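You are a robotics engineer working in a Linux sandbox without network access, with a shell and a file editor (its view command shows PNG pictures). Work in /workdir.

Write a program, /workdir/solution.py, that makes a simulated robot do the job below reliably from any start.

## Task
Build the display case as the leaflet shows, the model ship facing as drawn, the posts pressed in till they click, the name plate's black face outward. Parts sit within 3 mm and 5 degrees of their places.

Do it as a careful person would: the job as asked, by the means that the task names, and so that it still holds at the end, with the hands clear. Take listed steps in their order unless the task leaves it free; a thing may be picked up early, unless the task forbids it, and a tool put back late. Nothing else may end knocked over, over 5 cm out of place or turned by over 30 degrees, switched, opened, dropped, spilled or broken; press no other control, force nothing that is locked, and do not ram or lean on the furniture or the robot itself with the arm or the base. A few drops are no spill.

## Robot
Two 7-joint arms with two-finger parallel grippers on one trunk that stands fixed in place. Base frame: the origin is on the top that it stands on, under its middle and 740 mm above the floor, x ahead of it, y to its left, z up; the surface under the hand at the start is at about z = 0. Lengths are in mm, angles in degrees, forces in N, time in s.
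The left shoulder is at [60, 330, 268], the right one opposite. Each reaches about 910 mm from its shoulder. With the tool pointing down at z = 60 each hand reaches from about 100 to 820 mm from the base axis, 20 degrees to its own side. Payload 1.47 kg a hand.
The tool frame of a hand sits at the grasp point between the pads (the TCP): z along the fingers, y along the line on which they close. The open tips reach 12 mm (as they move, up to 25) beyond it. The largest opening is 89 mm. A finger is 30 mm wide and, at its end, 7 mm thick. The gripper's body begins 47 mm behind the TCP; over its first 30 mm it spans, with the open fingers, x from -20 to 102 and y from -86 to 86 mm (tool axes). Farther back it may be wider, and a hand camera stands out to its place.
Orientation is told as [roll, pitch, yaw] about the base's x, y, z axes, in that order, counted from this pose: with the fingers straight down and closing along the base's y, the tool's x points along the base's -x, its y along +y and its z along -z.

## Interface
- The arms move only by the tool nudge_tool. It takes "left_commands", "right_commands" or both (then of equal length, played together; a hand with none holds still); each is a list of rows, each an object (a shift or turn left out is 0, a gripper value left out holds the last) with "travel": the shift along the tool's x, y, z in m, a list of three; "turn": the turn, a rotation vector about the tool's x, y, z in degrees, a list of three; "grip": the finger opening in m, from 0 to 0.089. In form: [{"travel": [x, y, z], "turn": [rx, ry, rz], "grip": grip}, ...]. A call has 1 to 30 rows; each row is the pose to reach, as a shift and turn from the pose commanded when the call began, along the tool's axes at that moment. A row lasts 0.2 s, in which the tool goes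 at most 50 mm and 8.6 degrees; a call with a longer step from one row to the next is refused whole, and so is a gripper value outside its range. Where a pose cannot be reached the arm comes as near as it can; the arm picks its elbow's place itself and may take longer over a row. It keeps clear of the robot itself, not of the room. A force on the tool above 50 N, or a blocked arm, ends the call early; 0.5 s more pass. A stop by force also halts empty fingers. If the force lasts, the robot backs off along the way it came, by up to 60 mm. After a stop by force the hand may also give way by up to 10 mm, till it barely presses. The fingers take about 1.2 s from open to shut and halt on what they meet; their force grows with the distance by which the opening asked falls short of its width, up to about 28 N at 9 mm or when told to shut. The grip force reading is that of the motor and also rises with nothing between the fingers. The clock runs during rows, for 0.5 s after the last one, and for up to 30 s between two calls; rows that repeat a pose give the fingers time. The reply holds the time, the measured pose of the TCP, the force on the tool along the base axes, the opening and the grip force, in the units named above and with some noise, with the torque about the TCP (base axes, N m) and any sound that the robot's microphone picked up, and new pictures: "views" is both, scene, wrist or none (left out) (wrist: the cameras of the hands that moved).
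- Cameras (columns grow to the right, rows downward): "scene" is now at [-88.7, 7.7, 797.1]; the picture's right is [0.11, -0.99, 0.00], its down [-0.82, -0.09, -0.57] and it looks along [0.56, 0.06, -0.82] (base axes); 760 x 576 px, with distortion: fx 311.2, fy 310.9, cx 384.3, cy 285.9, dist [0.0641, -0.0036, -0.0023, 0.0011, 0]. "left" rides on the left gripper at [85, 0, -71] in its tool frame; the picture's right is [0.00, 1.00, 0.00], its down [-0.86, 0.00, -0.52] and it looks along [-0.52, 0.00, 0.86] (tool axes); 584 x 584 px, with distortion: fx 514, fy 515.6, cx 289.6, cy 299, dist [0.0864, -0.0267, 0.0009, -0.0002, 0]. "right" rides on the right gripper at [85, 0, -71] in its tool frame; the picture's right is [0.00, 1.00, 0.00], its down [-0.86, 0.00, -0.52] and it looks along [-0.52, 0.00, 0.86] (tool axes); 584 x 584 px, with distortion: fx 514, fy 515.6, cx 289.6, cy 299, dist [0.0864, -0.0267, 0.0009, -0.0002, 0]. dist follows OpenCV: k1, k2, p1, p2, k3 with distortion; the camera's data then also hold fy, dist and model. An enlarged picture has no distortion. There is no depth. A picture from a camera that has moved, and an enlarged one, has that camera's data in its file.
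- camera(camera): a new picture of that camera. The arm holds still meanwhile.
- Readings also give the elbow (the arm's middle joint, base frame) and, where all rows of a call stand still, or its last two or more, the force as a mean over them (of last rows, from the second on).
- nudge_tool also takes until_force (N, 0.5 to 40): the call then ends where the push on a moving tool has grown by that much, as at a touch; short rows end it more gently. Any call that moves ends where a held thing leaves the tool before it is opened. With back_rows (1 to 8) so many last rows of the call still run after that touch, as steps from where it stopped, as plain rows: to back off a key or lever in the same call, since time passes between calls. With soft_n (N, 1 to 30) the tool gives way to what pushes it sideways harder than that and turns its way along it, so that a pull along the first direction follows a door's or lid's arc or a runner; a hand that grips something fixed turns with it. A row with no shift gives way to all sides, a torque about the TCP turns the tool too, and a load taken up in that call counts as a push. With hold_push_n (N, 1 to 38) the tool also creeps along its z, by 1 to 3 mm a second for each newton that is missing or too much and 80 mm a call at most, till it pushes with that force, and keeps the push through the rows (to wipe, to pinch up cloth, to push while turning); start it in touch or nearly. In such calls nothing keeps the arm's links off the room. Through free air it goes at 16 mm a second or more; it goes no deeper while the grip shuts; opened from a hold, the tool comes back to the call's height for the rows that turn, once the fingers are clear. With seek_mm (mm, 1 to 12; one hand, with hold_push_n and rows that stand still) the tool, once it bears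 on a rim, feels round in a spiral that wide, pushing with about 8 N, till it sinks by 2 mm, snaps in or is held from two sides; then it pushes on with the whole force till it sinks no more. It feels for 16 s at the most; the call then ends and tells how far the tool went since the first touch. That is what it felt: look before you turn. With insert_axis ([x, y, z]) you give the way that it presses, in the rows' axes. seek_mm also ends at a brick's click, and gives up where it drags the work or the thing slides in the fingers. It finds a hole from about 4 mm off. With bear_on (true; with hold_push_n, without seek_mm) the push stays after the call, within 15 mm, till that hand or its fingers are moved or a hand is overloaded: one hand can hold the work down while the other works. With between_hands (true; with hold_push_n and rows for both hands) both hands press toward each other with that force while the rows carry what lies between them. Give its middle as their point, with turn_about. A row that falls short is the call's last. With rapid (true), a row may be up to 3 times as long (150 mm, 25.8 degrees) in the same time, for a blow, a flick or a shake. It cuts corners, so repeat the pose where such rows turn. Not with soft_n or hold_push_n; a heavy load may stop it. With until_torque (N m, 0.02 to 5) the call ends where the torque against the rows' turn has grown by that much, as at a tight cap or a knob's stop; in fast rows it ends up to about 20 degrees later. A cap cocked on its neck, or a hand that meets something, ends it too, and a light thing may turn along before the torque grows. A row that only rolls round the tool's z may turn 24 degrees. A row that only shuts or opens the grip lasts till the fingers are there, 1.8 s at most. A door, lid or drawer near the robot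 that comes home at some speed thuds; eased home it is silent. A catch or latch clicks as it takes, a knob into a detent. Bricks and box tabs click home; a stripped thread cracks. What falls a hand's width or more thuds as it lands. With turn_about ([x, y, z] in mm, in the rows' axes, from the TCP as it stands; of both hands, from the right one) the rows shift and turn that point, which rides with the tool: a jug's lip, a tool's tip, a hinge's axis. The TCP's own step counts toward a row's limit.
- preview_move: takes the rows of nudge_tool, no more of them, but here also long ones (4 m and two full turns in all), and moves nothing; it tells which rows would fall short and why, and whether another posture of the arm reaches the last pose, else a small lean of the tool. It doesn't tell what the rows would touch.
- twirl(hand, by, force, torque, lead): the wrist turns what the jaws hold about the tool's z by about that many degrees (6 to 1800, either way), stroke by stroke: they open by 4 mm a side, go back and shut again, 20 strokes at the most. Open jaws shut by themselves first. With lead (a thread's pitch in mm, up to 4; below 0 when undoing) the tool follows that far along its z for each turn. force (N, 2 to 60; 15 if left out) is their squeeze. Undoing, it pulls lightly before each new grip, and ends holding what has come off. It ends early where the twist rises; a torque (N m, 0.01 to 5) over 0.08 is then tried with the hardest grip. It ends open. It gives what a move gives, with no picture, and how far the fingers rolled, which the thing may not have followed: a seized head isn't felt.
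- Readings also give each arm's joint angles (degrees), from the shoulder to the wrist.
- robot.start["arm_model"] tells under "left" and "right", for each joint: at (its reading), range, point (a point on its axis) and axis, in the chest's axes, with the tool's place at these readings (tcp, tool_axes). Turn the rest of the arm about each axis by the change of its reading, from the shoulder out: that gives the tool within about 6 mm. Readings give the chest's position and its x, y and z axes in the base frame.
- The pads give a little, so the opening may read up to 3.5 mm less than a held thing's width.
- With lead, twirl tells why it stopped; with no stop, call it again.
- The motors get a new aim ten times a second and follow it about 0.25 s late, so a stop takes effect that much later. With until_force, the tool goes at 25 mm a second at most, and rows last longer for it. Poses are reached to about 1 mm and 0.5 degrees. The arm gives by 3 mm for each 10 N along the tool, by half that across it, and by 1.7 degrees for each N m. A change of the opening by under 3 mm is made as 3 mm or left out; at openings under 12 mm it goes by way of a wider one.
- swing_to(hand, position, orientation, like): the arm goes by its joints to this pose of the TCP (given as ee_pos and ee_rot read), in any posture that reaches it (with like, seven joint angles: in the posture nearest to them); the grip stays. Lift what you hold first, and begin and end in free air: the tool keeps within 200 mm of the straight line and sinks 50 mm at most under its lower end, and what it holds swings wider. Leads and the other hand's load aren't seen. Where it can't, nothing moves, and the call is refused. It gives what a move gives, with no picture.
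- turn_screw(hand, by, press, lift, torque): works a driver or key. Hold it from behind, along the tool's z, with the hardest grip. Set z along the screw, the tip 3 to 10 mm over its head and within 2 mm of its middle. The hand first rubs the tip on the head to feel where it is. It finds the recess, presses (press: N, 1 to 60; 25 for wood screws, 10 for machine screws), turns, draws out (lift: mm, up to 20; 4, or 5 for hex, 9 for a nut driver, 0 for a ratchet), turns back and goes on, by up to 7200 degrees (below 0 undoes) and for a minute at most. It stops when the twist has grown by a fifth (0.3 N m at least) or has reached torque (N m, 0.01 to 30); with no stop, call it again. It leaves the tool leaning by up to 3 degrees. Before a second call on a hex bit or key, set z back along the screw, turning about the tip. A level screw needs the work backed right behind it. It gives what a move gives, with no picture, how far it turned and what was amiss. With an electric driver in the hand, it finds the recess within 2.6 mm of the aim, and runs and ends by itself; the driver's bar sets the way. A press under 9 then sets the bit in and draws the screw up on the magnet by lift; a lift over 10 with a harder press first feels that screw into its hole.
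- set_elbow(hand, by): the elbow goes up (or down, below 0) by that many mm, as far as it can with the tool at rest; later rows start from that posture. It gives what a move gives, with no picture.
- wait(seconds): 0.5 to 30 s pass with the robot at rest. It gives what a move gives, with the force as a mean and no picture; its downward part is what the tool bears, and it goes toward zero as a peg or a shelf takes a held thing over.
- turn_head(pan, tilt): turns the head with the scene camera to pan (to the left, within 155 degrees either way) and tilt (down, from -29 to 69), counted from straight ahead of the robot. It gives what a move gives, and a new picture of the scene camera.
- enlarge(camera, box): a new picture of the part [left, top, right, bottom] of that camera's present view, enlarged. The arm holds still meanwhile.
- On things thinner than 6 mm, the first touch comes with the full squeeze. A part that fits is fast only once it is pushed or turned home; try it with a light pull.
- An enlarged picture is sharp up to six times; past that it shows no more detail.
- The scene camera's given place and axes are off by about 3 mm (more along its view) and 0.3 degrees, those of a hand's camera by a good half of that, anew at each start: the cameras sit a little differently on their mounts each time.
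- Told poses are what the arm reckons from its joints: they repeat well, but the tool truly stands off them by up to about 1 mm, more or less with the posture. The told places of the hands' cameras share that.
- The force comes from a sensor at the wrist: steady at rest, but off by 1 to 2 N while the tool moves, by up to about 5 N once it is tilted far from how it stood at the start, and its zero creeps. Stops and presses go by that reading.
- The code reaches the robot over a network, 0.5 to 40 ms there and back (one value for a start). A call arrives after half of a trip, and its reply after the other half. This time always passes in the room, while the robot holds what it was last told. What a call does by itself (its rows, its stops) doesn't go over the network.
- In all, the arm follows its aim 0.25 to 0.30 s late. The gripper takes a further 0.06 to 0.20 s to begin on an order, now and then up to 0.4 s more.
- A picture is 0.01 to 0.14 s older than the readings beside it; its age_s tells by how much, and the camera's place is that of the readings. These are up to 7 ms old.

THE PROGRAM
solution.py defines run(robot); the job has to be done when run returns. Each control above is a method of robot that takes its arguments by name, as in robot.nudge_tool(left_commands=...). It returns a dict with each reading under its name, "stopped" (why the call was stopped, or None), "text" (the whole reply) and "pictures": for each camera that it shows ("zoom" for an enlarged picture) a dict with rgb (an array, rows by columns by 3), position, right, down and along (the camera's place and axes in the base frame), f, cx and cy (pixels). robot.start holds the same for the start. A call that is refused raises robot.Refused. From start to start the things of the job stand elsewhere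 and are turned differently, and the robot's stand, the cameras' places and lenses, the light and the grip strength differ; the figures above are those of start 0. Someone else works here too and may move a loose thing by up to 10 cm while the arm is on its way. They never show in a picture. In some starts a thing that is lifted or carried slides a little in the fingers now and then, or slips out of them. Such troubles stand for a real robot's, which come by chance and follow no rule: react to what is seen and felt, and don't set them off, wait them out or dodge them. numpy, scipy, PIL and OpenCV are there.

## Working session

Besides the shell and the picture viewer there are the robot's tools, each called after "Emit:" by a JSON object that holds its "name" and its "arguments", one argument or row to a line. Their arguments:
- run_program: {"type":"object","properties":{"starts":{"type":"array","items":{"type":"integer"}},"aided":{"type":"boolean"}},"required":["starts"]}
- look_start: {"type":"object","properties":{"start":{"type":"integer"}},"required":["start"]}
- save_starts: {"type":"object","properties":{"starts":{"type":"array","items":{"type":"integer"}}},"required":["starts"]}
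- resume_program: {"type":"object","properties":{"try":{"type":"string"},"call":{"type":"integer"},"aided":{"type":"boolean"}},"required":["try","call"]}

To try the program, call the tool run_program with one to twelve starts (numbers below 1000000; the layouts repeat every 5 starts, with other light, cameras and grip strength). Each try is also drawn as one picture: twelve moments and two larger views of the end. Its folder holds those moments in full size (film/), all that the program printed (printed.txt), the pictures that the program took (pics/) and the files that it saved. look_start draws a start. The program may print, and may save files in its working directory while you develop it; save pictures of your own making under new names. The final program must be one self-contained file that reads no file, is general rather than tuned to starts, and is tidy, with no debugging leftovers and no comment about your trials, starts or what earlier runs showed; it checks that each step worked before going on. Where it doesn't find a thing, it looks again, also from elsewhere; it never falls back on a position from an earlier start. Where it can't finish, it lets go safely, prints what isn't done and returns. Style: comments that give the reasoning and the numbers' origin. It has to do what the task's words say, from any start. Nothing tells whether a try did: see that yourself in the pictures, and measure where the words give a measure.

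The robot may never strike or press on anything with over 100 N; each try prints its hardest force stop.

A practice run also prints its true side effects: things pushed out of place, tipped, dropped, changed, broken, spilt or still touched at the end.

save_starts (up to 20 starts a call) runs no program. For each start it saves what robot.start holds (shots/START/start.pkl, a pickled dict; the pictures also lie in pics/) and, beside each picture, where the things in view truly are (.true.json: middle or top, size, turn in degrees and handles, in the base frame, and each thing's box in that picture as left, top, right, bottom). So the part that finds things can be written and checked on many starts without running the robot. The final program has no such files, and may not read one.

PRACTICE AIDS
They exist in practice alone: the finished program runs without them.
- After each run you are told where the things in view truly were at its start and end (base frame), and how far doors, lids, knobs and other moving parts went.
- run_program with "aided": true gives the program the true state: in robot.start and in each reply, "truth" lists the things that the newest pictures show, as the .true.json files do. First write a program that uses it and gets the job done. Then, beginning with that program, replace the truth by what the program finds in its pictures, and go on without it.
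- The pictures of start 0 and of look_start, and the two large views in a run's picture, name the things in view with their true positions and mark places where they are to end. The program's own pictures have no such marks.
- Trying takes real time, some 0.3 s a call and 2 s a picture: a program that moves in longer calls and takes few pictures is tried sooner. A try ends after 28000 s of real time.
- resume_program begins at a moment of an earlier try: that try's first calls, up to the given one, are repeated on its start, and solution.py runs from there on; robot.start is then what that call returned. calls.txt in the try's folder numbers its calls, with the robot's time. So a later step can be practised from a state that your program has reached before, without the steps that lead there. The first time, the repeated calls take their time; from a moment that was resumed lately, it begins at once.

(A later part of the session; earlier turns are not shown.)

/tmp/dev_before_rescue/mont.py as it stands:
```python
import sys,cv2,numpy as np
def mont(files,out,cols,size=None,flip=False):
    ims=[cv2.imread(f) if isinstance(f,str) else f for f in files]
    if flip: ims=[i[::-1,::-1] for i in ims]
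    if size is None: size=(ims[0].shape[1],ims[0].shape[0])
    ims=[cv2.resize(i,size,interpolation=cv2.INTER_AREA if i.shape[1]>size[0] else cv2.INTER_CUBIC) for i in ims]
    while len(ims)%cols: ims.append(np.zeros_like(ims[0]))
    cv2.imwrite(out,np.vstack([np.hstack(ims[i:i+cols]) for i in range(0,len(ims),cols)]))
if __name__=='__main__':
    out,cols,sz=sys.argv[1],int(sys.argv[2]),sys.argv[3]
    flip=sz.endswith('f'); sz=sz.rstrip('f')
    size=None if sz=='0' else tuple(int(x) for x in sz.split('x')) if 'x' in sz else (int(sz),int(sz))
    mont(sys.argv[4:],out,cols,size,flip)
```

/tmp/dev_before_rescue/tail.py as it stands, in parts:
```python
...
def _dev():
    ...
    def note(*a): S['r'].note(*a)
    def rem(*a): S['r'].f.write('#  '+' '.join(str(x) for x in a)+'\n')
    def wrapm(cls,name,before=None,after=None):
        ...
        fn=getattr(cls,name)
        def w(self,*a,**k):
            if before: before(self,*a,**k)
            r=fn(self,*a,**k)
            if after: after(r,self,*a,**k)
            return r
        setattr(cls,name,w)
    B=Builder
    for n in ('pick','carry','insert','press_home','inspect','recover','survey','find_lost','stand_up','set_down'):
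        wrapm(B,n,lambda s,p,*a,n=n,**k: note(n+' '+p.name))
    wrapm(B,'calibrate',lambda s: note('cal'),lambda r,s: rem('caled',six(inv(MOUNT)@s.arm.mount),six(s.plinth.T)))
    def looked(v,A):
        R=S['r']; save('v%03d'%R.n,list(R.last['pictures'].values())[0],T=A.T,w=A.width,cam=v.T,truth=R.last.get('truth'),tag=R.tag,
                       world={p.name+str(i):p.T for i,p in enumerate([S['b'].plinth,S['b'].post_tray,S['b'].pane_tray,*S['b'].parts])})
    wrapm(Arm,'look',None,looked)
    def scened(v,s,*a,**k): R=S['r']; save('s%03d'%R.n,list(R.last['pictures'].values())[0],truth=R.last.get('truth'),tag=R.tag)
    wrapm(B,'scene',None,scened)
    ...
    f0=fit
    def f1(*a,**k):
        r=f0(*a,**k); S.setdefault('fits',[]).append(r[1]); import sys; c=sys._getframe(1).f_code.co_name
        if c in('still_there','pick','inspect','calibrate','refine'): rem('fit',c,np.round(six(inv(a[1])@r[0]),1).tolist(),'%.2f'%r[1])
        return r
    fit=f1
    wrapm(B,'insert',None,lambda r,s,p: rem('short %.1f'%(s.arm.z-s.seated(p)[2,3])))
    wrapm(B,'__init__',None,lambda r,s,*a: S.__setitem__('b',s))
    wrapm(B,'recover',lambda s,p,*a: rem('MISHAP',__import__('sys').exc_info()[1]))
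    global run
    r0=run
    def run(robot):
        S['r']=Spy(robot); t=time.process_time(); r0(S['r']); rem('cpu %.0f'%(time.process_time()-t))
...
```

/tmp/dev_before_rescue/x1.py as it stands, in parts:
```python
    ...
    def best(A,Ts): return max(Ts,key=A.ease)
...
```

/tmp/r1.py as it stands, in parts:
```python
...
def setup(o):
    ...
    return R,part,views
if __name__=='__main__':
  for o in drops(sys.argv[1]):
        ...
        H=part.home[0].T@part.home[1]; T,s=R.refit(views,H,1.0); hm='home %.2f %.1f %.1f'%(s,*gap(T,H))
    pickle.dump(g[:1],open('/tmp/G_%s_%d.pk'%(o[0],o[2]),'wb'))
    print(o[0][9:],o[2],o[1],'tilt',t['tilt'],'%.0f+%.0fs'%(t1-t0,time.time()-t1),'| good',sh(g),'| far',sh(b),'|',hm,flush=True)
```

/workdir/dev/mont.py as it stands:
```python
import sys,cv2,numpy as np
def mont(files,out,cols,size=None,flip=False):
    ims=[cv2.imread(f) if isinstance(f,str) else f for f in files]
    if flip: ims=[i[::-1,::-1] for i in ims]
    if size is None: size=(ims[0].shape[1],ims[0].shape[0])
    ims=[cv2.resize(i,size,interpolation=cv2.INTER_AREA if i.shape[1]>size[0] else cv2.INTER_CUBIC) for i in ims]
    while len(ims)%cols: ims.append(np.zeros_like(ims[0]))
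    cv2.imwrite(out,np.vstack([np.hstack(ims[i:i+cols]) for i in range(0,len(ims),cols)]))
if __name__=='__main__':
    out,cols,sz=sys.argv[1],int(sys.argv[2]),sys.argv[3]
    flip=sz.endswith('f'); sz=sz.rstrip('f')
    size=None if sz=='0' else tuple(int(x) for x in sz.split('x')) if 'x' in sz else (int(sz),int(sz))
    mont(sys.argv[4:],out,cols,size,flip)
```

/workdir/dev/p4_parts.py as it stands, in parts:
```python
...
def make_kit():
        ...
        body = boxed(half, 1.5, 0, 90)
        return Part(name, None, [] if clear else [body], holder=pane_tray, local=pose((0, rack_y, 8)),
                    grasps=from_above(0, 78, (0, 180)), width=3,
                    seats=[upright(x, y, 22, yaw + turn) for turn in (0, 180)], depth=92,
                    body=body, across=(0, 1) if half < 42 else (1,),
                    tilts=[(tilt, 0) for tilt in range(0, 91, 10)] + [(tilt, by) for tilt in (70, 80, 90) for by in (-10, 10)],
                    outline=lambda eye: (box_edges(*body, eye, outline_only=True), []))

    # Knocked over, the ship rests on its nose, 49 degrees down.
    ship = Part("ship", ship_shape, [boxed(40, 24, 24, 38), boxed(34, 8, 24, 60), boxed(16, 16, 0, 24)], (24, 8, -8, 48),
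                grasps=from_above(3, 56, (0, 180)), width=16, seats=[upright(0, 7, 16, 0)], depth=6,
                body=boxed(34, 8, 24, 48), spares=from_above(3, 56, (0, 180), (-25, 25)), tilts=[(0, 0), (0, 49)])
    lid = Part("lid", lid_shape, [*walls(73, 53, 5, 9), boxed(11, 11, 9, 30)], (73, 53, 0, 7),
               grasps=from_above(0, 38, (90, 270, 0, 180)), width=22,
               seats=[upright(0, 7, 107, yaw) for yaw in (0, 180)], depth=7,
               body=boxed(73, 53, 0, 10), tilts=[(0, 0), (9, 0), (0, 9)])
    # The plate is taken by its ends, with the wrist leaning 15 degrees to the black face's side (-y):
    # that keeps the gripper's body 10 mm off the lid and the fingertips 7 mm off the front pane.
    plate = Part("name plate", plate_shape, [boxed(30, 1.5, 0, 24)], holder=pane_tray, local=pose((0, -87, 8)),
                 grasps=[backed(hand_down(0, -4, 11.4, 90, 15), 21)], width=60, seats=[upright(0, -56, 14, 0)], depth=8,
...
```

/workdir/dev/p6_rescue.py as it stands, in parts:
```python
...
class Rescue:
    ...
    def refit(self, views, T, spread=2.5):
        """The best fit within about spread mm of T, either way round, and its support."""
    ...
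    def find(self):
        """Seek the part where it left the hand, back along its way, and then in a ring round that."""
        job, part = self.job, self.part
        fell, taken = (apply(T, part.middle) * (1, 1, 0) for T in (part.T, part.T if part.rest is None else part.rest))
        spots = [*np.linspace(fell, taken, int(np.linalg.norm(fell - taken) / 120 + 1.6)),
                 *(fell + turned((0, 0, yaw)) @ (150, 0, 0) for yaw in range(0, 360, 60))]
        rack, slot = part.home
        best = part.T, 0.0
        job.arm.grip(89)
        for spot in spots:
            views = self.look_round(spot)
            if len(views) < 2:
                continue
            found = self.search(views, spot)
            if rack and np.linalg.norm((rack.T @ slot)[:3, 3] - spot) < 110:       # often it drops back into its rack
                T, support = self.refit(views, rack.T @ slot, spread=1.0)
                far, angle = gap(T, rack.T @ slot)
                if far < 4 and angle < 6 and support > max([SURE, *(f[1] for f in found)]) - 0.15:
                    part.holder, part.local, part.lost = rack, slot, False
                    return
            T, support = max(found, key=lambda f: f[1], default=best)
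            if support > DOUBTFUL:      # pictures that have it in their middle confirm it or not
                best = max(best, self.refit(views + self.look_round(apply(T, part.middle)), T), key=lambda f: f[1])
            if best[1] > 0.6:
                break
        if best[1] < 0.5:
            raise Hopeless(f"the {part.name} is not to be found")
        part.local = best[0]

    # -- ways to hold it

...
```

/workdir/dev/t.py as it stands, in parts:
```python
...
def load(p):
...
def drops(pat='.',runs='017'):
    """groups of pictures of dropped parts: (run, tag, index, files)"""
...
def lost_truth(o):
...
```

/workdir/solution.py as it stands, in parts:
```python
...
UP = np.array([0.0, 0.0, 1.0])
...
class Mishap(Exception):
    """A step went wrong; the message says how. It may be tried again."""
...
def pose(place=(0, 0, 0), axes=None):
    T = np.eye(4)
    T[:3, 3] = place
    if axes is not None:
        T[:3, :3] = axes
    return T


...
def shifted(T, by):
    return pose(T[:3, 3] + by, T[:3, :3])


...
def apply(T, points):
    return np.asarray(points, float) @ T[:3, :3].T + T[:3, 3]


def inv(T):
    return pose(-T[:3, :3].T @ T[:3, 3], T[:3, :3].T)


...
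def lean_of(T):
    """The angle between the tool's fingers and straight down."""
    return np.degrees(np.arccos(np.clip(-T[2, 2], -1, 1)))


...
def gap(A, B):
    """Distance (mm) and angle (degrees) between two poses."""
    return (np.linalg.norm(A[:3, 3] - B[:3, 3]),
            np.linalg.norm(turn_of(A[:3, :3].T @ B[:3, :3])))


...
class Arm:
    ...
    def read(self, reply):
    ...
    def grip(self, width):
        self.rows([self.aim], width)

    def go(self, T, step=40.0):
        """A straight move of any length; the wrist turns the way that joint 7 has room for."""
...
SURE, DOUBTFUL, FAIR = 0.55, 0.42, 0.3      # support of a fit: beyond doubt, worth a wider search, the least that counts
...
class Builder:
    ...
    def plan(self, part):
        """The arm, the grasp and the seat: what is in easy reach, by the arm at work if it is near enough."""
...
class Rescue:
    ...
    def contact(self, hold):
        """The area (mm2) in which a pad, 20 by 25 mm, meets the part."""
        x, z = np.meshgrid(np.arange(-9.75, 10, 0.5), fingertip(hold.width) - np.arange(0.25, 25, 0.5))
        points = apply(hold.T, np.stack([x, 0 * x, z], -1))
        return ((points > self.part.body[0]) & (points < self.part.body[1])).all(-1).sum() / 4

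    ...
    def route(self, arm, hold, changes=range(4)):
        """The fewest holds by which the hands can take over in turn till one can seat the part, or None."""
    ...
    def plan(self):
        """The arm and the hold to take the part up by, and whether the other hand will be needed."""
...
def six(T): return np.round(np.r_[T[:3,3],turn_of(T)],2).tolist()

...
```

```bash
cd /workdir; python3 - <<'E'
def sub(f,a,b,n=1):
    s=open(f).read(); assert s.count(a)>=1,(f,a); open(f,'w').write(s.replace(a,b) if n==0 else s.replace(a,b,n))
f='/workdir/dev/tail.py'
sub(f,",'find_lost','stand_up','set_down')",")")
sub(f,"lambda s,p,*a: rem('MISHAP'","lambda s,p,*a,**k: rem('MISHAP'")
sub(f,"    global run\n","""    R=Rescue; r1=lambda v: np.round(v,1).tolist()
    def where(p,T=None):
        T=p.T if T is None else T
        return 'mid %s z %s'%(r1(apply(T,p.middle)),np.round(T[:3,2],2).tolist())
    def truth(p):
        nm={'ship':'model ship','post':'corner post','lid':'case lid'}.get(p.name,p.name); ts=[t for t in S['r'].last.get('truth') or [] if t['name']==nm]
        if not ts: return ''
        t=min(ts,key=lambda t:np.linalg.norm(t['centre']-apply(p.T,p.middle))); return 'TRUE %s tilt %s'%(t['centre'],t['tilt'])
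    wrapm(R,'find',lambda s: note('find '+s.part.name),lambda r,s: rem('FOUND',s.part.name,'home' if not s.part.lost else '',where(s.part),truth(s.part)))
    wrapm(R,'search',None,lambda r,s,*a: rem('hunt',*['%.2f %s;'%(f[1],where(s.part,f[0])) for f in sorted(r,key=lambda f:-f[1])[:2]]))
    def refitted(r,s,v,T,spread=2.5):
        if spread!=2.5 or len(v)>3: rem('refit',len(v),spread,r1(six(inv(T)@r[0])),'%.2f'%r[1])
    wrapm(R,'refit',None,refitted)
    hs=lambda s,h: 'w%g %s at %s z %s x %s area %d'%(h.width,'final' if h.final else '',r1(h.T[:3,3]),np.round(h.T[:3,2],2).tolist(),np.round(h.T[:3,0],2).tolist(),s.contact(h))
    wrapm(R,'plan',None,lambda r,s: rem('PLAN',r[0].side,'lean %.0f'%lean_of(s.part.T@r[1].T),hs(s,r[1]),r[2]))
    wrapm(R,'take_up',lambda s: note('take_up '+s.part.name))
    wrapm(R,'pass_on',lambda s,h: (note('pass_on '+s.part.name),rem('TO',hs(s,h))),lambda r,s,h: rem('passed',where(s.part),truth(s.part)))
    wrapm(B,'give_up',lambda s: (rem('MISHAP',__import__('sys').exc_info()[1]),note('give_up')))
    global run
""")
E
cat > dev/x4.py <<'E'

# ---- experiment: drop parts on purpose in the course of the job
def _x4(WHICH, ONLY=False):
    pick=Builder.pick; st={}
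    def p2(self,part,grasp):
        pick(self,part,grasp)
        if 'rng' not in st:
            st['rng']=np.random.default_rng(int(self.robot.start['pictures']['scene']['rgb'].sum()%99991)); st['todo']=WHICH(st['rng'])
        i=self.parts.index(part); rng=st['rng']
        if i in st['todo']:
            st['todo'].remove(i); arm=self.arm; h=rng.uniform(20,110)
            arm.go(shifted(arm.aim,np.r_[rng.normal(0,2.5,2),h])); arm.grip(min(part.width+8,85)); arm.go(shifted(arm.aim,30*UP)); arm.grip(0)
            raise Mishap('dropped on purpose from %.0f'%h)
    Builder.pick=p2
_x4(lambda r: [0,1+r.integers(4),6+r.integers(2),10])
E
dev/mk; cat dev/x4.py >> solution.py
cat > /tmp/r3.py <<'E'
src=open('/tmp/r1.py').read(); exec(src[:src.index("if __name__")])
r1=lambda v: np.round(v,1).tolist()
hs=lambda s,h: 'w%g %s at %s z %s x %s area %d'%(h.width,'final' if h.final else '',r1(h.T[:3,3]),np.round(h.T[:3,2],2).tolist(),np.round(h.T[:3,0],2).tolist(),s.contact(h))
for o in drops(sys.argv[1]):
    try: g=pickle.load(open('/tmp/G_%s_%d.pk'%(o[0],o[2]),'rb'))
    except FileNotFoundError: continue
    if not g: continue
    R,part,views=setup(o); part.local=g[0][0]; t0=time.time()
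    try:
        arm,h,both=R.plan(); rt=R.route(arm,h)
        print(o[0][9:],o[1],lost_truth(o)[0]['tilt'],'%.0fs'%(time.time()-t0),arm.side,'lean %.0f'%lean_of(part.T@h.T),hs(R,h),*['\n     -> '+hs(R,x) for x in rt],flush=True)
    except Mishap as m: print(o[0],o[1],m)
E
(OMP_NUM_THREADS=1 timeout 500 python3 /tmp/r1.py 'plate|narrow pane . drop' > /tmp/r1b.txt 2>&1 &); OMP_NUM_THREADS=1 python3 /tmp/r3.py .
```

```text
0 ship 49 0s left lean 24 w16 final at [3.0, 0.0, 56.0] z [0.42, 0.0, -0.91] x [-0.91, 0.0, -0.42] area 325
0 post 0 1s left lean 0 w14 final at [0.0, 0.0, 92.0] z [0.0, 0.0, -1.0] x [1.0, -0.0, 0.0] area 350
0 post 90 3s left lean 12 w14  at [0.0, -19.1, 37.0] z [0.0, 1.0, -0.0] x [0.0, 0.0, 1.0] area 260 
     -> w14 final at [0.0, 0.0, 92.0] z [0.0, 0.0, -1.0] x [-0.0, -1.0, 0.0] area 350
017_start0 star backdrop the star backdrop lies where the fingers cannot get hold of it
0 name plate 0 22s right lean 12 w60 final at [-0.0, -9.4, 31.7] z [0.0, 0.26, -0.97] x [-0.0, -0.97, -0.26] area 35
1 post 91 12s left lean 2 w14  at [0.0, -17.1, 67.0] z [0.0, 1.0, -0.0] x [0.0, 0.0, 1.0] area 280 
     -> w14  at [0.0, 0.0, 4.9] z [0.0, 0.0, 1.0] x [0.0, -1.0, 0.0] area 350 
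     -> w14 final at [0.0, 0.0, 92.0] z [0.0, 0.0, -1.0] x [-0.0, -1.0, 0.0] area 350
1 post 91 16s left lean 4 w14  at [0.0, 17.1, 52.0] z [0.0, -1.0, 0.0] x [0.0, 0.0, 1.0] area 280 
     -> w14  at [0.0, 0.0, 4.9] z [0.0, 0.0, 1.0] x [0.0, -1.0, 0.0] area 350 
     -> w14 final at [0.0, 0.0, 92.0] z [0.0, 0.0, -1.0] x [-0.0, -1.0, 0.0] area 350
1 wide pane 3 2s left lean 3 w3 final at [0.0, 0.0, 78.0] z [0.0, 0.0, -1.0] x [-1.0, 0.0, 0.0] area 500
1 name plate 0 31s left lean 13 w60 final at [-0.0, -9.4, 31.7] z [0.0, 0.26, -0.97] x [-0.0, -0.97, -0.26] area 35
2 ship 49 0s left lean 24 w16 final at [3.0, 0.0, 56.0] z [0.42, 0.0, -0.91] x [-0.91, 0.0, -0.42] area 325
2 post 90 5s left lean 16 w14  at [0.0, 25.3, 43.2] z [0.0, -0.97, -0.26] x [0.0, -0.26, 0.97] area 123 
     -> w14 final at [0.0, 0.0, 92.0] z [0.0, 0.0, -1.0] x [-0.0, -1.0, 0.0] area 350
2 post 86 3s left lean 5 w14  at [0.0, 27.8, 22.0] z [0.0, -1.0, 0.0] x [0.0, -0.0, -1.0] area 90 
     -> w14 final at [0.0, 0.0, 92.0] z [0.0, 0.0, -1.0] x [-0.0, -1.0, 0.0] area 350
2 star backdrop 3 2s right lean 3 w3 final at [0.0, 0.0, 84.6] z [0.0, 0.0, -1.0] x [1.0, -0.0, 0.0] area 500
3 lid 0 0s left lean 0 w22 final at [0.0, 0.0, 38.0] z [0.0, 0.0, -1.0] x [-0.0, -1.0, 0.0] area 0
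3 ship 0 0s left lean 0 w16 final at [3.0, 0.0, 56.0] z [0.0, 0.0, -1.0] x [-1.0, 0.0, 0.0] area 340
```

```bash
cd /workdir; python3 - <<'E'
def sub(f,a,b,n=1):
    s=open(f).read(); assert s.count(a)>=1,(f,a); open(f,'w').write(s.replace(a,b) if n==0 else s.replace(a,b,n))
f='/workdir/dev/p6_rescue.py'
sub(f,'''        part.local = best[0]

''','''        part.local = self.levelled(best[0])

    def levelled(self, T):
        """A lying part that seems to slope by under 3 mm along an axis lies level there; pictures tell no finer."""
        part, up = self.part, T[2, :3]
        size = np.ptp(part.body, axis=0)
        if abs(up[2]) > 0.7:
            return T
        axes = Rotation.align_vectors([up], [up * ((np.abs(up) * size > 3) | (size < 10))])[0].as_matrix()
        return T @ pose(part.middle, axes) @ pose(-part.middle)

''')
E
dev/mk; cat dev/x4.py >> solution.py; sleep 420; cat /tmp/r1b.txt; OMP_NUM_THREADS=1 python3 /tmp/r3.py 'plate . drop h=(72|112)|narrow pane . drop'
```

```text
0 7 narrow pane tilt 0 0+39s | good - | far 0.33 [ 39.4 -59.6 -45.5] t91 | home 0.59 0.8 0.2
0 10 name plate tilt 0 0+58s | good 0.67 [0.8 0.2 0.8] t5 | far 0.61 [0.3 0.9 8.4] t174 | home 0.64 3.0 7.3
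1 10 name plate tilt 0 0+47s | good 0.58 [ 0.  -1.2 -0.7] t3 | far 0.49 [-43.7 -74.8 -12.5] t90 | home 0.65 1.3 3.1
3 10 name plate tilt 90 0+45s | good 0.88 [-0.4 -0.3 -0.5] t88 | far 0.57 [ 1.  -0.9 -6.7] t102 | home 0.18 21.2 123.9
4 10 name plate tilt 0 0+40s | good 0.75 [ 1.4  0.7 -0.1] t5 | far 0.63 [0.5 0.8 7.2] t174 | home 0.75 1.7 4.2
5 7 narrow pane tilt 77 0+37s | good 0.81 [-0.8  0.5 -0.2] t76 | far 0.42 [  1.1  -4.6 -11.5] t73 | home 0.20 1.9 18.7
6 6 narrow pane tilt 0 0+44s | good 0.67 [-0.7  0.1 -0.4] t0 | far 0.65 [-0.7 -0.  -7. ] t0 | home 0.48 1.8 2.4
6 10 name plate tilt 90 0+59s | good 0.97 [ 0.4 -0.   0.1] t85 | far 0.51 [ -1.7 -26.7 -12.7] t110 | home 0.29 6.9 39.8
7 10 name plate tilt 0 0+58s | good 0.67 [ 0.5  0.4 -1.3] t7 | far 0.70 [ 26.8 -69.6 -18. ] t97 | home 0.55 2.1 5.2
5 narrow pane 77 3s right lean 1 w77  at [0.0, 10.4, 32.3] z [0.0, -0.97, -0.26] x [0.0, 0.26, -0.97] area 62 
     -> w3 final at [0.0, 0.0, 78.0] z [0.0, 0.0, -1.0] x [-1.0, 0.0, 0.0] area 500
6 narrow pane 0 3s left lean 0 w3 final at [0.0, 0.0, 78.0] z [0.0, 0.0, -1.0] x [-1.0, 0.0, 0.0] area 500
```

```bash
cd /workdir; python3 - <<'E'
def sub(f,a,b,n=1):
    s=open(f).read(); assert s.count(a)>=1,(f,a); open(f,'w').write(s.replace(a,b) if n==0 else s.replace(a,b,n))
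f='/workdir/dev/p6_rescue.py'
sub(f,'''            if rack and np.linalg.norm((rack.T @ slot)[:3, 3] - spot) < 110:       # often it drops back into its rack
                T, support = self.refit(views, rack.T @ slot, spread=1.0)
                far, angle = gap(T, rack.T @ slot)
                if far < 4 and angle < 6 and support > max([SURE, *(f[1] for f in found)]) - 0.15:
                    part.holder, part.local, part.lost = rack, slot, False
                    return
''','''            if rack and np.linalg.norm((rack.T @ slot)[:3, 3] - spot) < 110:
                # Often it drops back into its rack, where much of it is hidden; at first that counts in favour.
                T, support = self.refit(views, rack.T @ slot, spread=1.0)
                far, angle = gap(T @ pose(part.middle), rack.T @ slot @ pose(part.middle))
                if far < 4 and angle < 10 and support + 0.15 * (not part.tried) >= max([SURE, *(f[1] for f in found)]):
                    part.holder, part.local, part.lost = rack, slot, False
                    return part.tried.append(part.T @ part.grasps[0])
''')
E
dev/mk; cat dev/x4.py >> solution.py
```

```text
(no output)
```

Emit:
{"name": "run_program", "arguments": {
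  "starts": [0,3],
  "aided": true
}}

```text
start 0: the program ran to its end; ended at 463 s after 153 calls; force stops 0; side effects: none; picture: runs/020_start0/film.png
truly, at the start (base frame, mm): plinth middle [438.0, 8.0, 11.0], turned 95.0 degrees; star backdrop middle [359.0, -219.0, 53.0], turned 93.0 degrees; wide pane middle [402.0, -217.0, 53.0], turned 93.0 degrees; narrow pane middle [445.0, -214.0, 53.0], turned 93.0 degrees; narrow pane middle [488.0, -212.0, 53.0], turned 93.0 degrees; name plate middle [531.0, -210.0, 20.0], turned 93.0 degrees; model ship middle [546.0, 260.0, 35.0], turned 87.0 degrees; case lid middle [438.0, 265.0, 20.0], turned 87.0 degrees; corner post middle [338.0, 199.0, 60.0], turned 87.0 degrees; corner post middle [340.0, 247.0, 60.0], turned 87.0 degrees; corner post middle [343.0, 295.0, 60.0], turned 87.0 degrees; corner post middle [346.0, 343.0, 60.0], turned 87.0 degrees; pane tray middle [444.0, -214.0, 11.0], turned 93.0 degrees; post tray middle [454.0, 264.0, 10.0], turned 87.0 degrees; display case leaflet middle [188.0, 60.0, 133.0], turned 90.0 degrees
truly, at the end (base frame, mm): plinth middle [438.0, 8.0, 11.0], turned 95.0 degrees; star backdrop middle [359.0, -219.0, 53.0], turned 93.0 degrees; wide pane middle [402.0, -217.0, 53.0], turned 93.0 degrees; narrow pane middle [445.0, -214.0, 53.0], turned 93.0 degrees; narrow pane middle [488.0, -212.0, 53.0], turned 93.0 degrees; name plate middle [531.0, -210.0, 20.0], turned 93.0 degrees; model ship middle [541.0, 230.0, 36.0], turned 90.0 degrees; case lid middle [438.0, 265.0, 20.0], turned 87.0 degrees; corner post middle [338.0, 199.0, 60.0], turned 87.0 degrees; corner post middle [340.0, 247.0, 60.0], turned 87.0 degrees; corner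 post middle [343.0, 295.0, 60.0], turned 87.0 degrees; corner post middle [346.0, 343.0, 60.0], turned 87.0 degrees; post tray middle [454.0, 264.0, 10.0], turned 87.0 degrees; pane tray middle [444.0, -214.0, 11.0], turned 93.0 degrees
ship: dropped on purpose from 30
ship: the ship is not to be found
Stopped: the ship is not to be found
Not done: ship, post, post, post, post, star backdrop, narrow pane, narrow pane, wide pane, lid, name plate

start 3: the program ran to its end; ended at 474 s after 157 calls; force stops 0; side effects: none; picture: runs/020_start3/film.png
truly, at the start (base frame, mm): plinth middle [408.0, 36.0, 11.0], turned 96.0 degrees; star backdrop middle [361.0, -203.0, 53.0], turned 88.0 degrees; wide pane middle [404.0, -205.0, 53.0], turned 88.0 degrees; narrow pane middle [447.0, -207.0, 53.0], turned 88.0 degrees; narrow pane middle [490.0, -209.0, 53.0], turned 88.0 degrees; name plate middle [533.0, -210.0, 20.0], turned 88.0 degrees; model ship middle [546.0, 263.0, 35.0], turned 89.0 degrees; case lid middle [438.0, 263.0, 20.0], turned 89.0 degrees; corner post middle [341.0, 192.0, 60.0], turned 89.0 degrees; corner post middle [341.0, 240.0, 60.0], turned 89.0 degrees; corner post middle [342.0, 288.0, 60.0], turned 89.0 degrees; corner post middle [342.0, 336.0, 60.0], turned 89.0 degrees; post tray middle [454.0, 263.0, 10.0], turned 89.0 degrees; pane tray middle [446.0, -207.0, 11.0], turned 88.0 degrees; display case leaflet middle [178.0, 38.0, 133.0], turned 95.0 degrees
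truly, at the end (base frame, mm): plinth middle [408.0, 36.0, 11.0], turned 96.0 degrees; star backdrop middle [361.0, -203.0, 53.0], turned 88.0 degrees; wide pane middle [404.0, -205.0, 53.0], turned 88.0 degrees; narrow pane middle [447.0, -207.0, 53.0], turned 88.0 degrees; narrow pane middle [490.0, -209.0, 53.0], turned 88.0 degrees; name plate middle [533.0, -210.0, 20.0], turned 88.0 degrees; model ship middle [544.0, 229.0, 36.0], turned 88.0 degrees; case lid middle [438.0, 263.0, 20.0], turned 89.0 degrees; corner post middle [341.0, 192.0, 60.0], turned 89.0 degrees; corner post middle [341.0, 240.0, 60.0], turned 89.0 degrees; corner post middle [342.0, 288.0, 60.0], turned 89.0 degrees; corner post middle [342.0, 336.0, 60.0], turned 89.0 degrees; post tray middle [454.0, 263.0, 10.0], turned 89.0 degrees; pane tray middle [446.0, -207.0, 11.0], turned 88.0 degrees
ship: dropped on purpose from 23
ship: the ship is not to be found
Stopped: the ship is not to be found
Not done: ship, post, post, post, post, star backdrop, narrow pane, narrow pane, wide pane, lid, name plate
```

```bash
cd /workdir; dev/lg runs/020_start0 '^#' 240 | sed -n '/pick ship/,$p' | head -50; dev/lg runs/020_start3 '^#' 240 | sed -n '/find ship/,$p' | head -10; ls runs/020_start0/v*.png | head -20
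```

```text
# pick ship
#  settle ship [-3.3,5.0,-0.1,-0.6] 0.73
#  settle ship [0.1,0.3,0.5,-0.0] 0.89
#  MISHAP dropped on purpose from 30
# recover ship
# find ship
#  hunt 0.32 mid [541.7,231.6,38.6] z [0.0,0.17,0.99]; 0.31 mid [540.9,235.3,47.7] z [0.01,-0.04,1.0];
#  hunt 0.22 mid [682.4,243.0,60.6] z [-0.01,0.03,1.0]; 0.18 mid [670.9,245.6,53.3] z [-0.09,-0.13,0.99];
#  hunt 0.17 mid [638.4,363.8,47.0] z [0.1,0.04,0.99]; 0.13 mid [638.2,341.0,47.4] z [0.09,-0.01,1.0];
#  hunt 0.08 mid [473.8,359.7,38.5] z [0.16,0.2,0.97]; 0.07 mid [443.7,353.8,37.1] z [-0.09,-0.11,0.99];
#  hunt 0.30 mid [349.5,302.3,42.2] z [0.03,0.02,1.0]; 0.27 mid [339.8,258.6,39.4] z [0.08,0.08,0.99];
#  hunt 0.13 mid [468.3,42.3,23.7] z [-0.11,0.15,0.98]; 0.12 mid [479.0,45.6,46.8] z [0.1,-0.1,0.99];
#  hunt 0.08 mid [643.2,164.5,27.3] z [-0.01,0.13,0.99]; 0.07 mid [643.2,147.2,27.2] z [-0.01,0.13,0.99];
#  MISHAP the ship is not to be found
# give_up
#  cpu 228
# find ship
#  hunt 0.40 mid [543.8,230.7,46.3] z [-0.01,-0.14,0.99]; 0.36 mid [544.3,234.3,47.5] z [-0.0,-0.04,1.0];
#  hunt 0.14 mid [671.1,244.9,55.8] z [0.08,-0.15,0.99]; 0.13 mid [670.6,264.0,55.3] z [0.05,-0.13,0.99];
#  hunt 0.12 mid [643.0,369.5,33.5] z [-0.1,-0.04,0.99]; 0.11 mid [663.6,371.3,32.6] z [-0.11,0.01,0.99];
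#  hunt 0.10 mid [462.2,347.4,37.4] z [-0.23,-0.22,0.95]; 0.08 mid [459.2,346.7,32.5] z [-0.19,-0.17,0.97];
#  hunt 0.35 mid [341.6,311.2,25.6] z [-0.14,-0.04,0.99]; 0.31 mid [338.6,211.2,22.8] z [0.14,0.01,0.99];
#  hunt 0.18 mid [438.6,161.0,30.4] z [-0.21,0.05,0.98]; 0.14 mid [455.4,160.3,30.1] z [0.16,0.09,0.98];
#  hunt 0.18 mid [639.9,181.8,66.9] z [-0.1,0.0,1.0]; 0.14 mid [553.0,167.0,24.4] z [-0.16,-0.21,0.96];
#  MISHAP the ship is not to be found
# give_up
runs/020_start0/v029.png
runs/020_start0/v033.png
runs/020_start0/v037.png
runs/020_start0/v045.png
runs/020_start0/v049.png
runs/020_start0/v053.png
runs/020_start0/v059.png
runs/020_start0/v063.png
runs/020_start0/v079.png
runs/020_start0/v082.png
runs/020_start0/v085.png
runs/020_start0/v089.png
runs/020_start0/v094.png
runs/020_start0/v097.png
runs/020_start0/v101.png
runs/020_start0/v104.png
runs/020_start0/v107.png
runs/020_start0/v111.png
runs/020_start0/v115.png
runs/020_start0/v118.png
```

```bash
cd /workdir; python3 dev/mont.py /tmp/m.png 3 584 runs/020_start0/v079.png runs/020_start0/v082.png runs/020_start0/v085.png; python3 - <<'E'
import pickle,glob
for r in ('020_start0','020_start3'):
    f=sorted(glob.glob(f'/workdir/runs/{r}/v*.pk'))[9]
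    print([t for t in pickle.load(open(f,'rb'))['truth'] if 'ship' in t['name']])
E
```

```text
[{'name': 'model ship', 'centre': [541.0, 230.0, 36.0], 'size': [78.0, 48.0, 60.0], 'yaw': 90.0, 'tilt': 51, 'foot_top_z': [-13.0, 85.0]}]
[{'name': 'model ship', 'centre': [544.0, 229.0, 36.0], 'size': [78.0, 48.0, 60.0], 'yaw': 88.0, 'tilt': 51, 'foot_top_z': [-13.0, 85.0]}]
```

View /tmp/m.png

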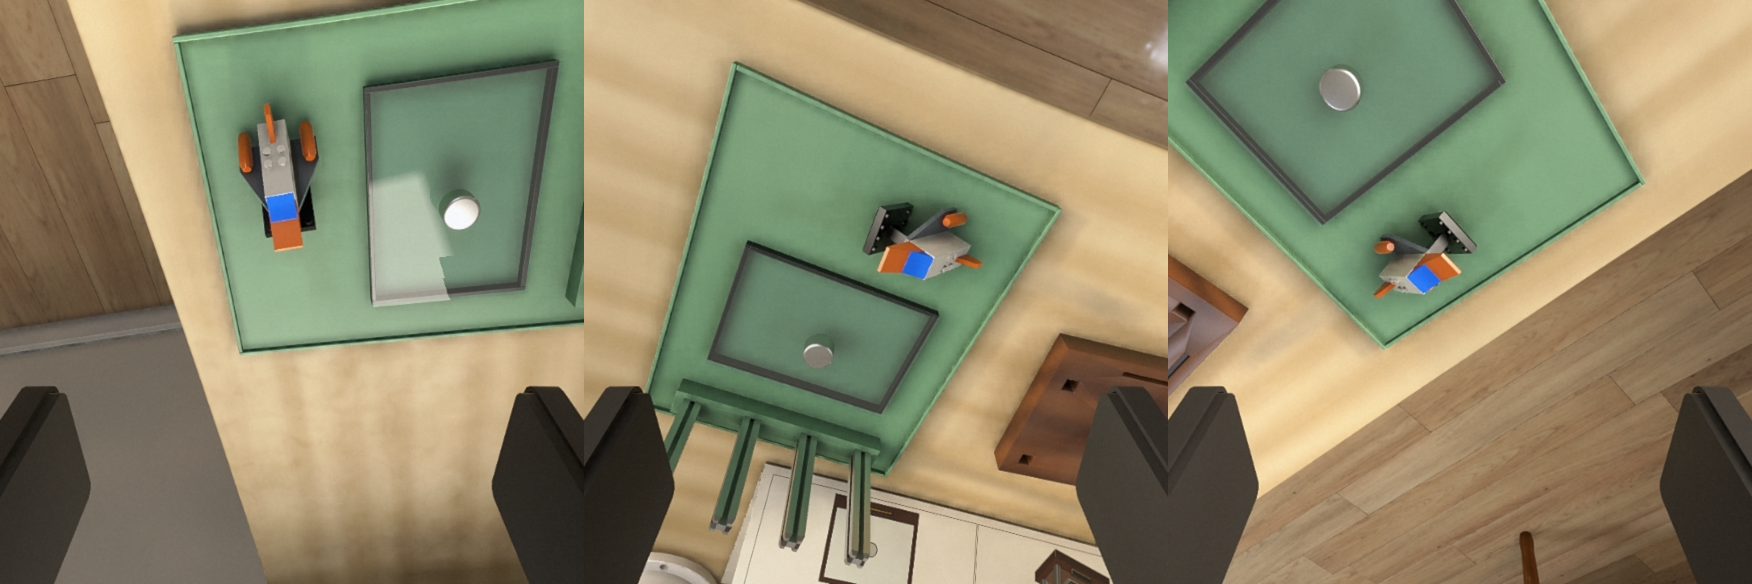

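```bash
cd /workdir; python3 - <<'E'
def sub(f,a,b,n=1):
    s=open(f).read(); assert s.count(a)>=1,(f,a); open(f,'w').write(s.replace(a,b) if n==0 else s.replace(a,b,n))
f='/workdir/dev/p4_parts.py'
sub(f,'tilts=[(0, 0), (0, 49)])','tilts=[(0, 0), (0, 50), (0, -50)])')
sub(f,'# Knocked over, the ship rests on its nose, 49 degrees down.','# Knocked over, the ship rests on its nose or its tail, tipped by 50 degrees.')
E
dev/mk; cat dev/x4.py >> solution.py
```

```text
(no output)
```

Emit:
{"name": "run_program", "arguments": {
  "starts": [0,3],
  "aided": true
}}

```text
start 0: the program ran to its end; ended at 1473 s after 698 calls; force stops 0; side effects: none; picture: runs/021_start0/film.png
truly, at the start (base frame, mm): plinth middle [438.0, 8.0, 11.0], turned 95.0 degrees; star backdrop middle [359.0, -219.0, 53.0], turned 93.0 degrees; wide pane middle [402.0, -217.0, 53.0], turned 93.0 degrees; narrow pane middle [445.0, -214.0, 53.0], turned 93.0 degrees; narrow pane middle [488.0, -212.0, 53.0], turned 93.0 degrees; name plate middle [531.0, -210.0, 20.0], turned 93.0 degrees; model ship middle [546.0, 260.0, 35.0], turned 87.0 degrees; case lid middle [438.0, 265.0, 20.0], turned 87.0 degrees; corner post middle [338.0, 199.0, 60.0], turned 87.0 degrees; corner post middle [340.0, 247.0, 60.0], turned 87.0 degrees; corner post middle [343.0, 295.0, 60.0], turned 87.0 degrees; corner post middle [346.0, 343.0, 60.0], turned 87.0 degrees; pane tray middle [444.0, -214.0, 11.0], turned 93.0 degrees; post tray middle [454.0, 264.0, 10.0], turned 87.0 degrees; display case leaflet middle [188.0, 60.0, 133.0], turned 90.0 degrees
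truly, at the end (base frame, mm): plinth middle [438.0, 8.0, 11.0], turned 95.0 degrees; star backdrop middle [390.0, 4.0, 67.0], turned 95.0 degrees; wide pane middle [473.0, 11.0, 67.0], turned 95.0 degrees; narrow pane middle [426.0, 70.0, 67.0], turned 5.0 degrees; narrow pane middle [437.0, -54.0, 67.0], turned -175.0 degrees; name plate middle [511.0, -243.0, 7.0], turned 90.0 degrees; model ship middle [431.0, 9.0, 46.0], turned 95.0 degrees; case lid middle [432.0, 7.0, 122.0], turned 95.0 degrees; corner post middle [395.0, -58.0, 62.0], turned 5.0 degrees; corner post middle [384.0, 66.0, 62.0], turned 95.0 degrees; corner post middle [478.0, -51.0, 62.0], turned 5.0 degrees; corner post middle [468.0, 73.0, 62.0], turned 95.0 degrees; post tray middle [454.0, 264.0, 10.0], turned 87.0 degrees; pane tray middle [443.0, -214.0, 11.0], turned 93.0 degrees
ship: dropped on purpose from 30
ship: the ship stops 5 mm over its seat
ship: the ship stops 5 mm over its seat
ship: the ship stops 5 mm over its seat
ship: the ship stops 5 mm over its seat
post: dropped on purpose from 101
narrow pane: dropped on purpose from 79
name plate: dropped on purpose from 91
name plate: the name plate lies where the fingers cannot get hold of it
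Stopped: the name plate lies where the fingers cannot get hold of it
Not done: name plate

start 3: the program ran to its end; ended at 1007 s after 543 calls; force stops 0; side effects: none; picture: runs/021_start3/film.png
truly, at the start (base frame, mm): plinth middle [408.0, 36.0, 11.0], turned 96.0 degrees; star backdrop middle [361.0, -203.0, 53.0], turned 88.0 degrees; wide pane middle [404.0, -205.0, 53.0], turned 88.0 degrees; narrow pane middle [447.0, -207.0, 53.0], turned 88.0 degrees; narrow pane middle [490.0, -209.0, 53.0], turned 88.0 degrees; name plate middle [533.0, -210.0, 20.0], turned 88.0 degrees; model ship middle [546.0, 263.0, 35.0], turned 89.0 degrees; case lid middle [438.0, 263.0, 20.0], turned 89.0 degrees; corner post middle [341.0, 192.0, 60.0], turned 89.0 degrees; corner post middle [341.0, 240.0, 60.0], turned 89.0 degrees; corner post middle [342.0, 288.0, 60.0], turned 89.0 degrees; corner post middle [342.0, 336.0, 60.0], turned 89.0 degrees; post tray middle [454.0, 263.0, 10.0], turned 89.0 degrees; pane tray middle [446.0, -207.0, 11.0], turned 88.0 degrees; display case leaflet middle [178.0, 38.0, 133.0], turned 95.0 degrees
truly, at the end (base frame, mm): plinth middle [408.0, 36.0, 11.0], turned 97.0 degrees; star backdrop middle [360.0, 31.0, 67.0], turned 96.0 degrees; wide pane middle [443.0, 40.0, 67.0], turned 96.0 degrees; narrow pane middle [395.0, 97.0, 67.0], turned 6.0 degrees; narrow pane middle [409.0, -26.0, 67.0], turned 6.0 degrees; name plate middle [548.0, -210.0, 12.0], turned 88.0 degrees; model ship middle [401.0, 37.0, 46.0], turned 97.0 degrees; case lid middle [401.0, 35.0, 122.0], turned 96.0 degrees; corner post middle [367.0, -31.0, 62.0], turned 7.0 degrees; corner post middle [353.0,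 92.0, 62.0], turned 7.0 degrees; corner post middle [450.0, -22.0, 62.0], turned 6.0 degrees; corner post middle [436.0, 102.0, 62.0], turned 96.0 degrees; post tray middle [454.0, 264.0, 10.0], turned 89.0 degrees; pane tray middle [446.0, -207.0, 11.0], turned 88.0 degrees
ship: dropped on purpose from 23
post: dropped on purpose from 107
narrow pane: dropped on purpose from 47
name plate: dropped on purpose from 20
name plate: the name plate lies where the fingers cannot get hold of it
Stopped: the name plate lies where the fingers cannot get hold of it
Not done: name plate
```

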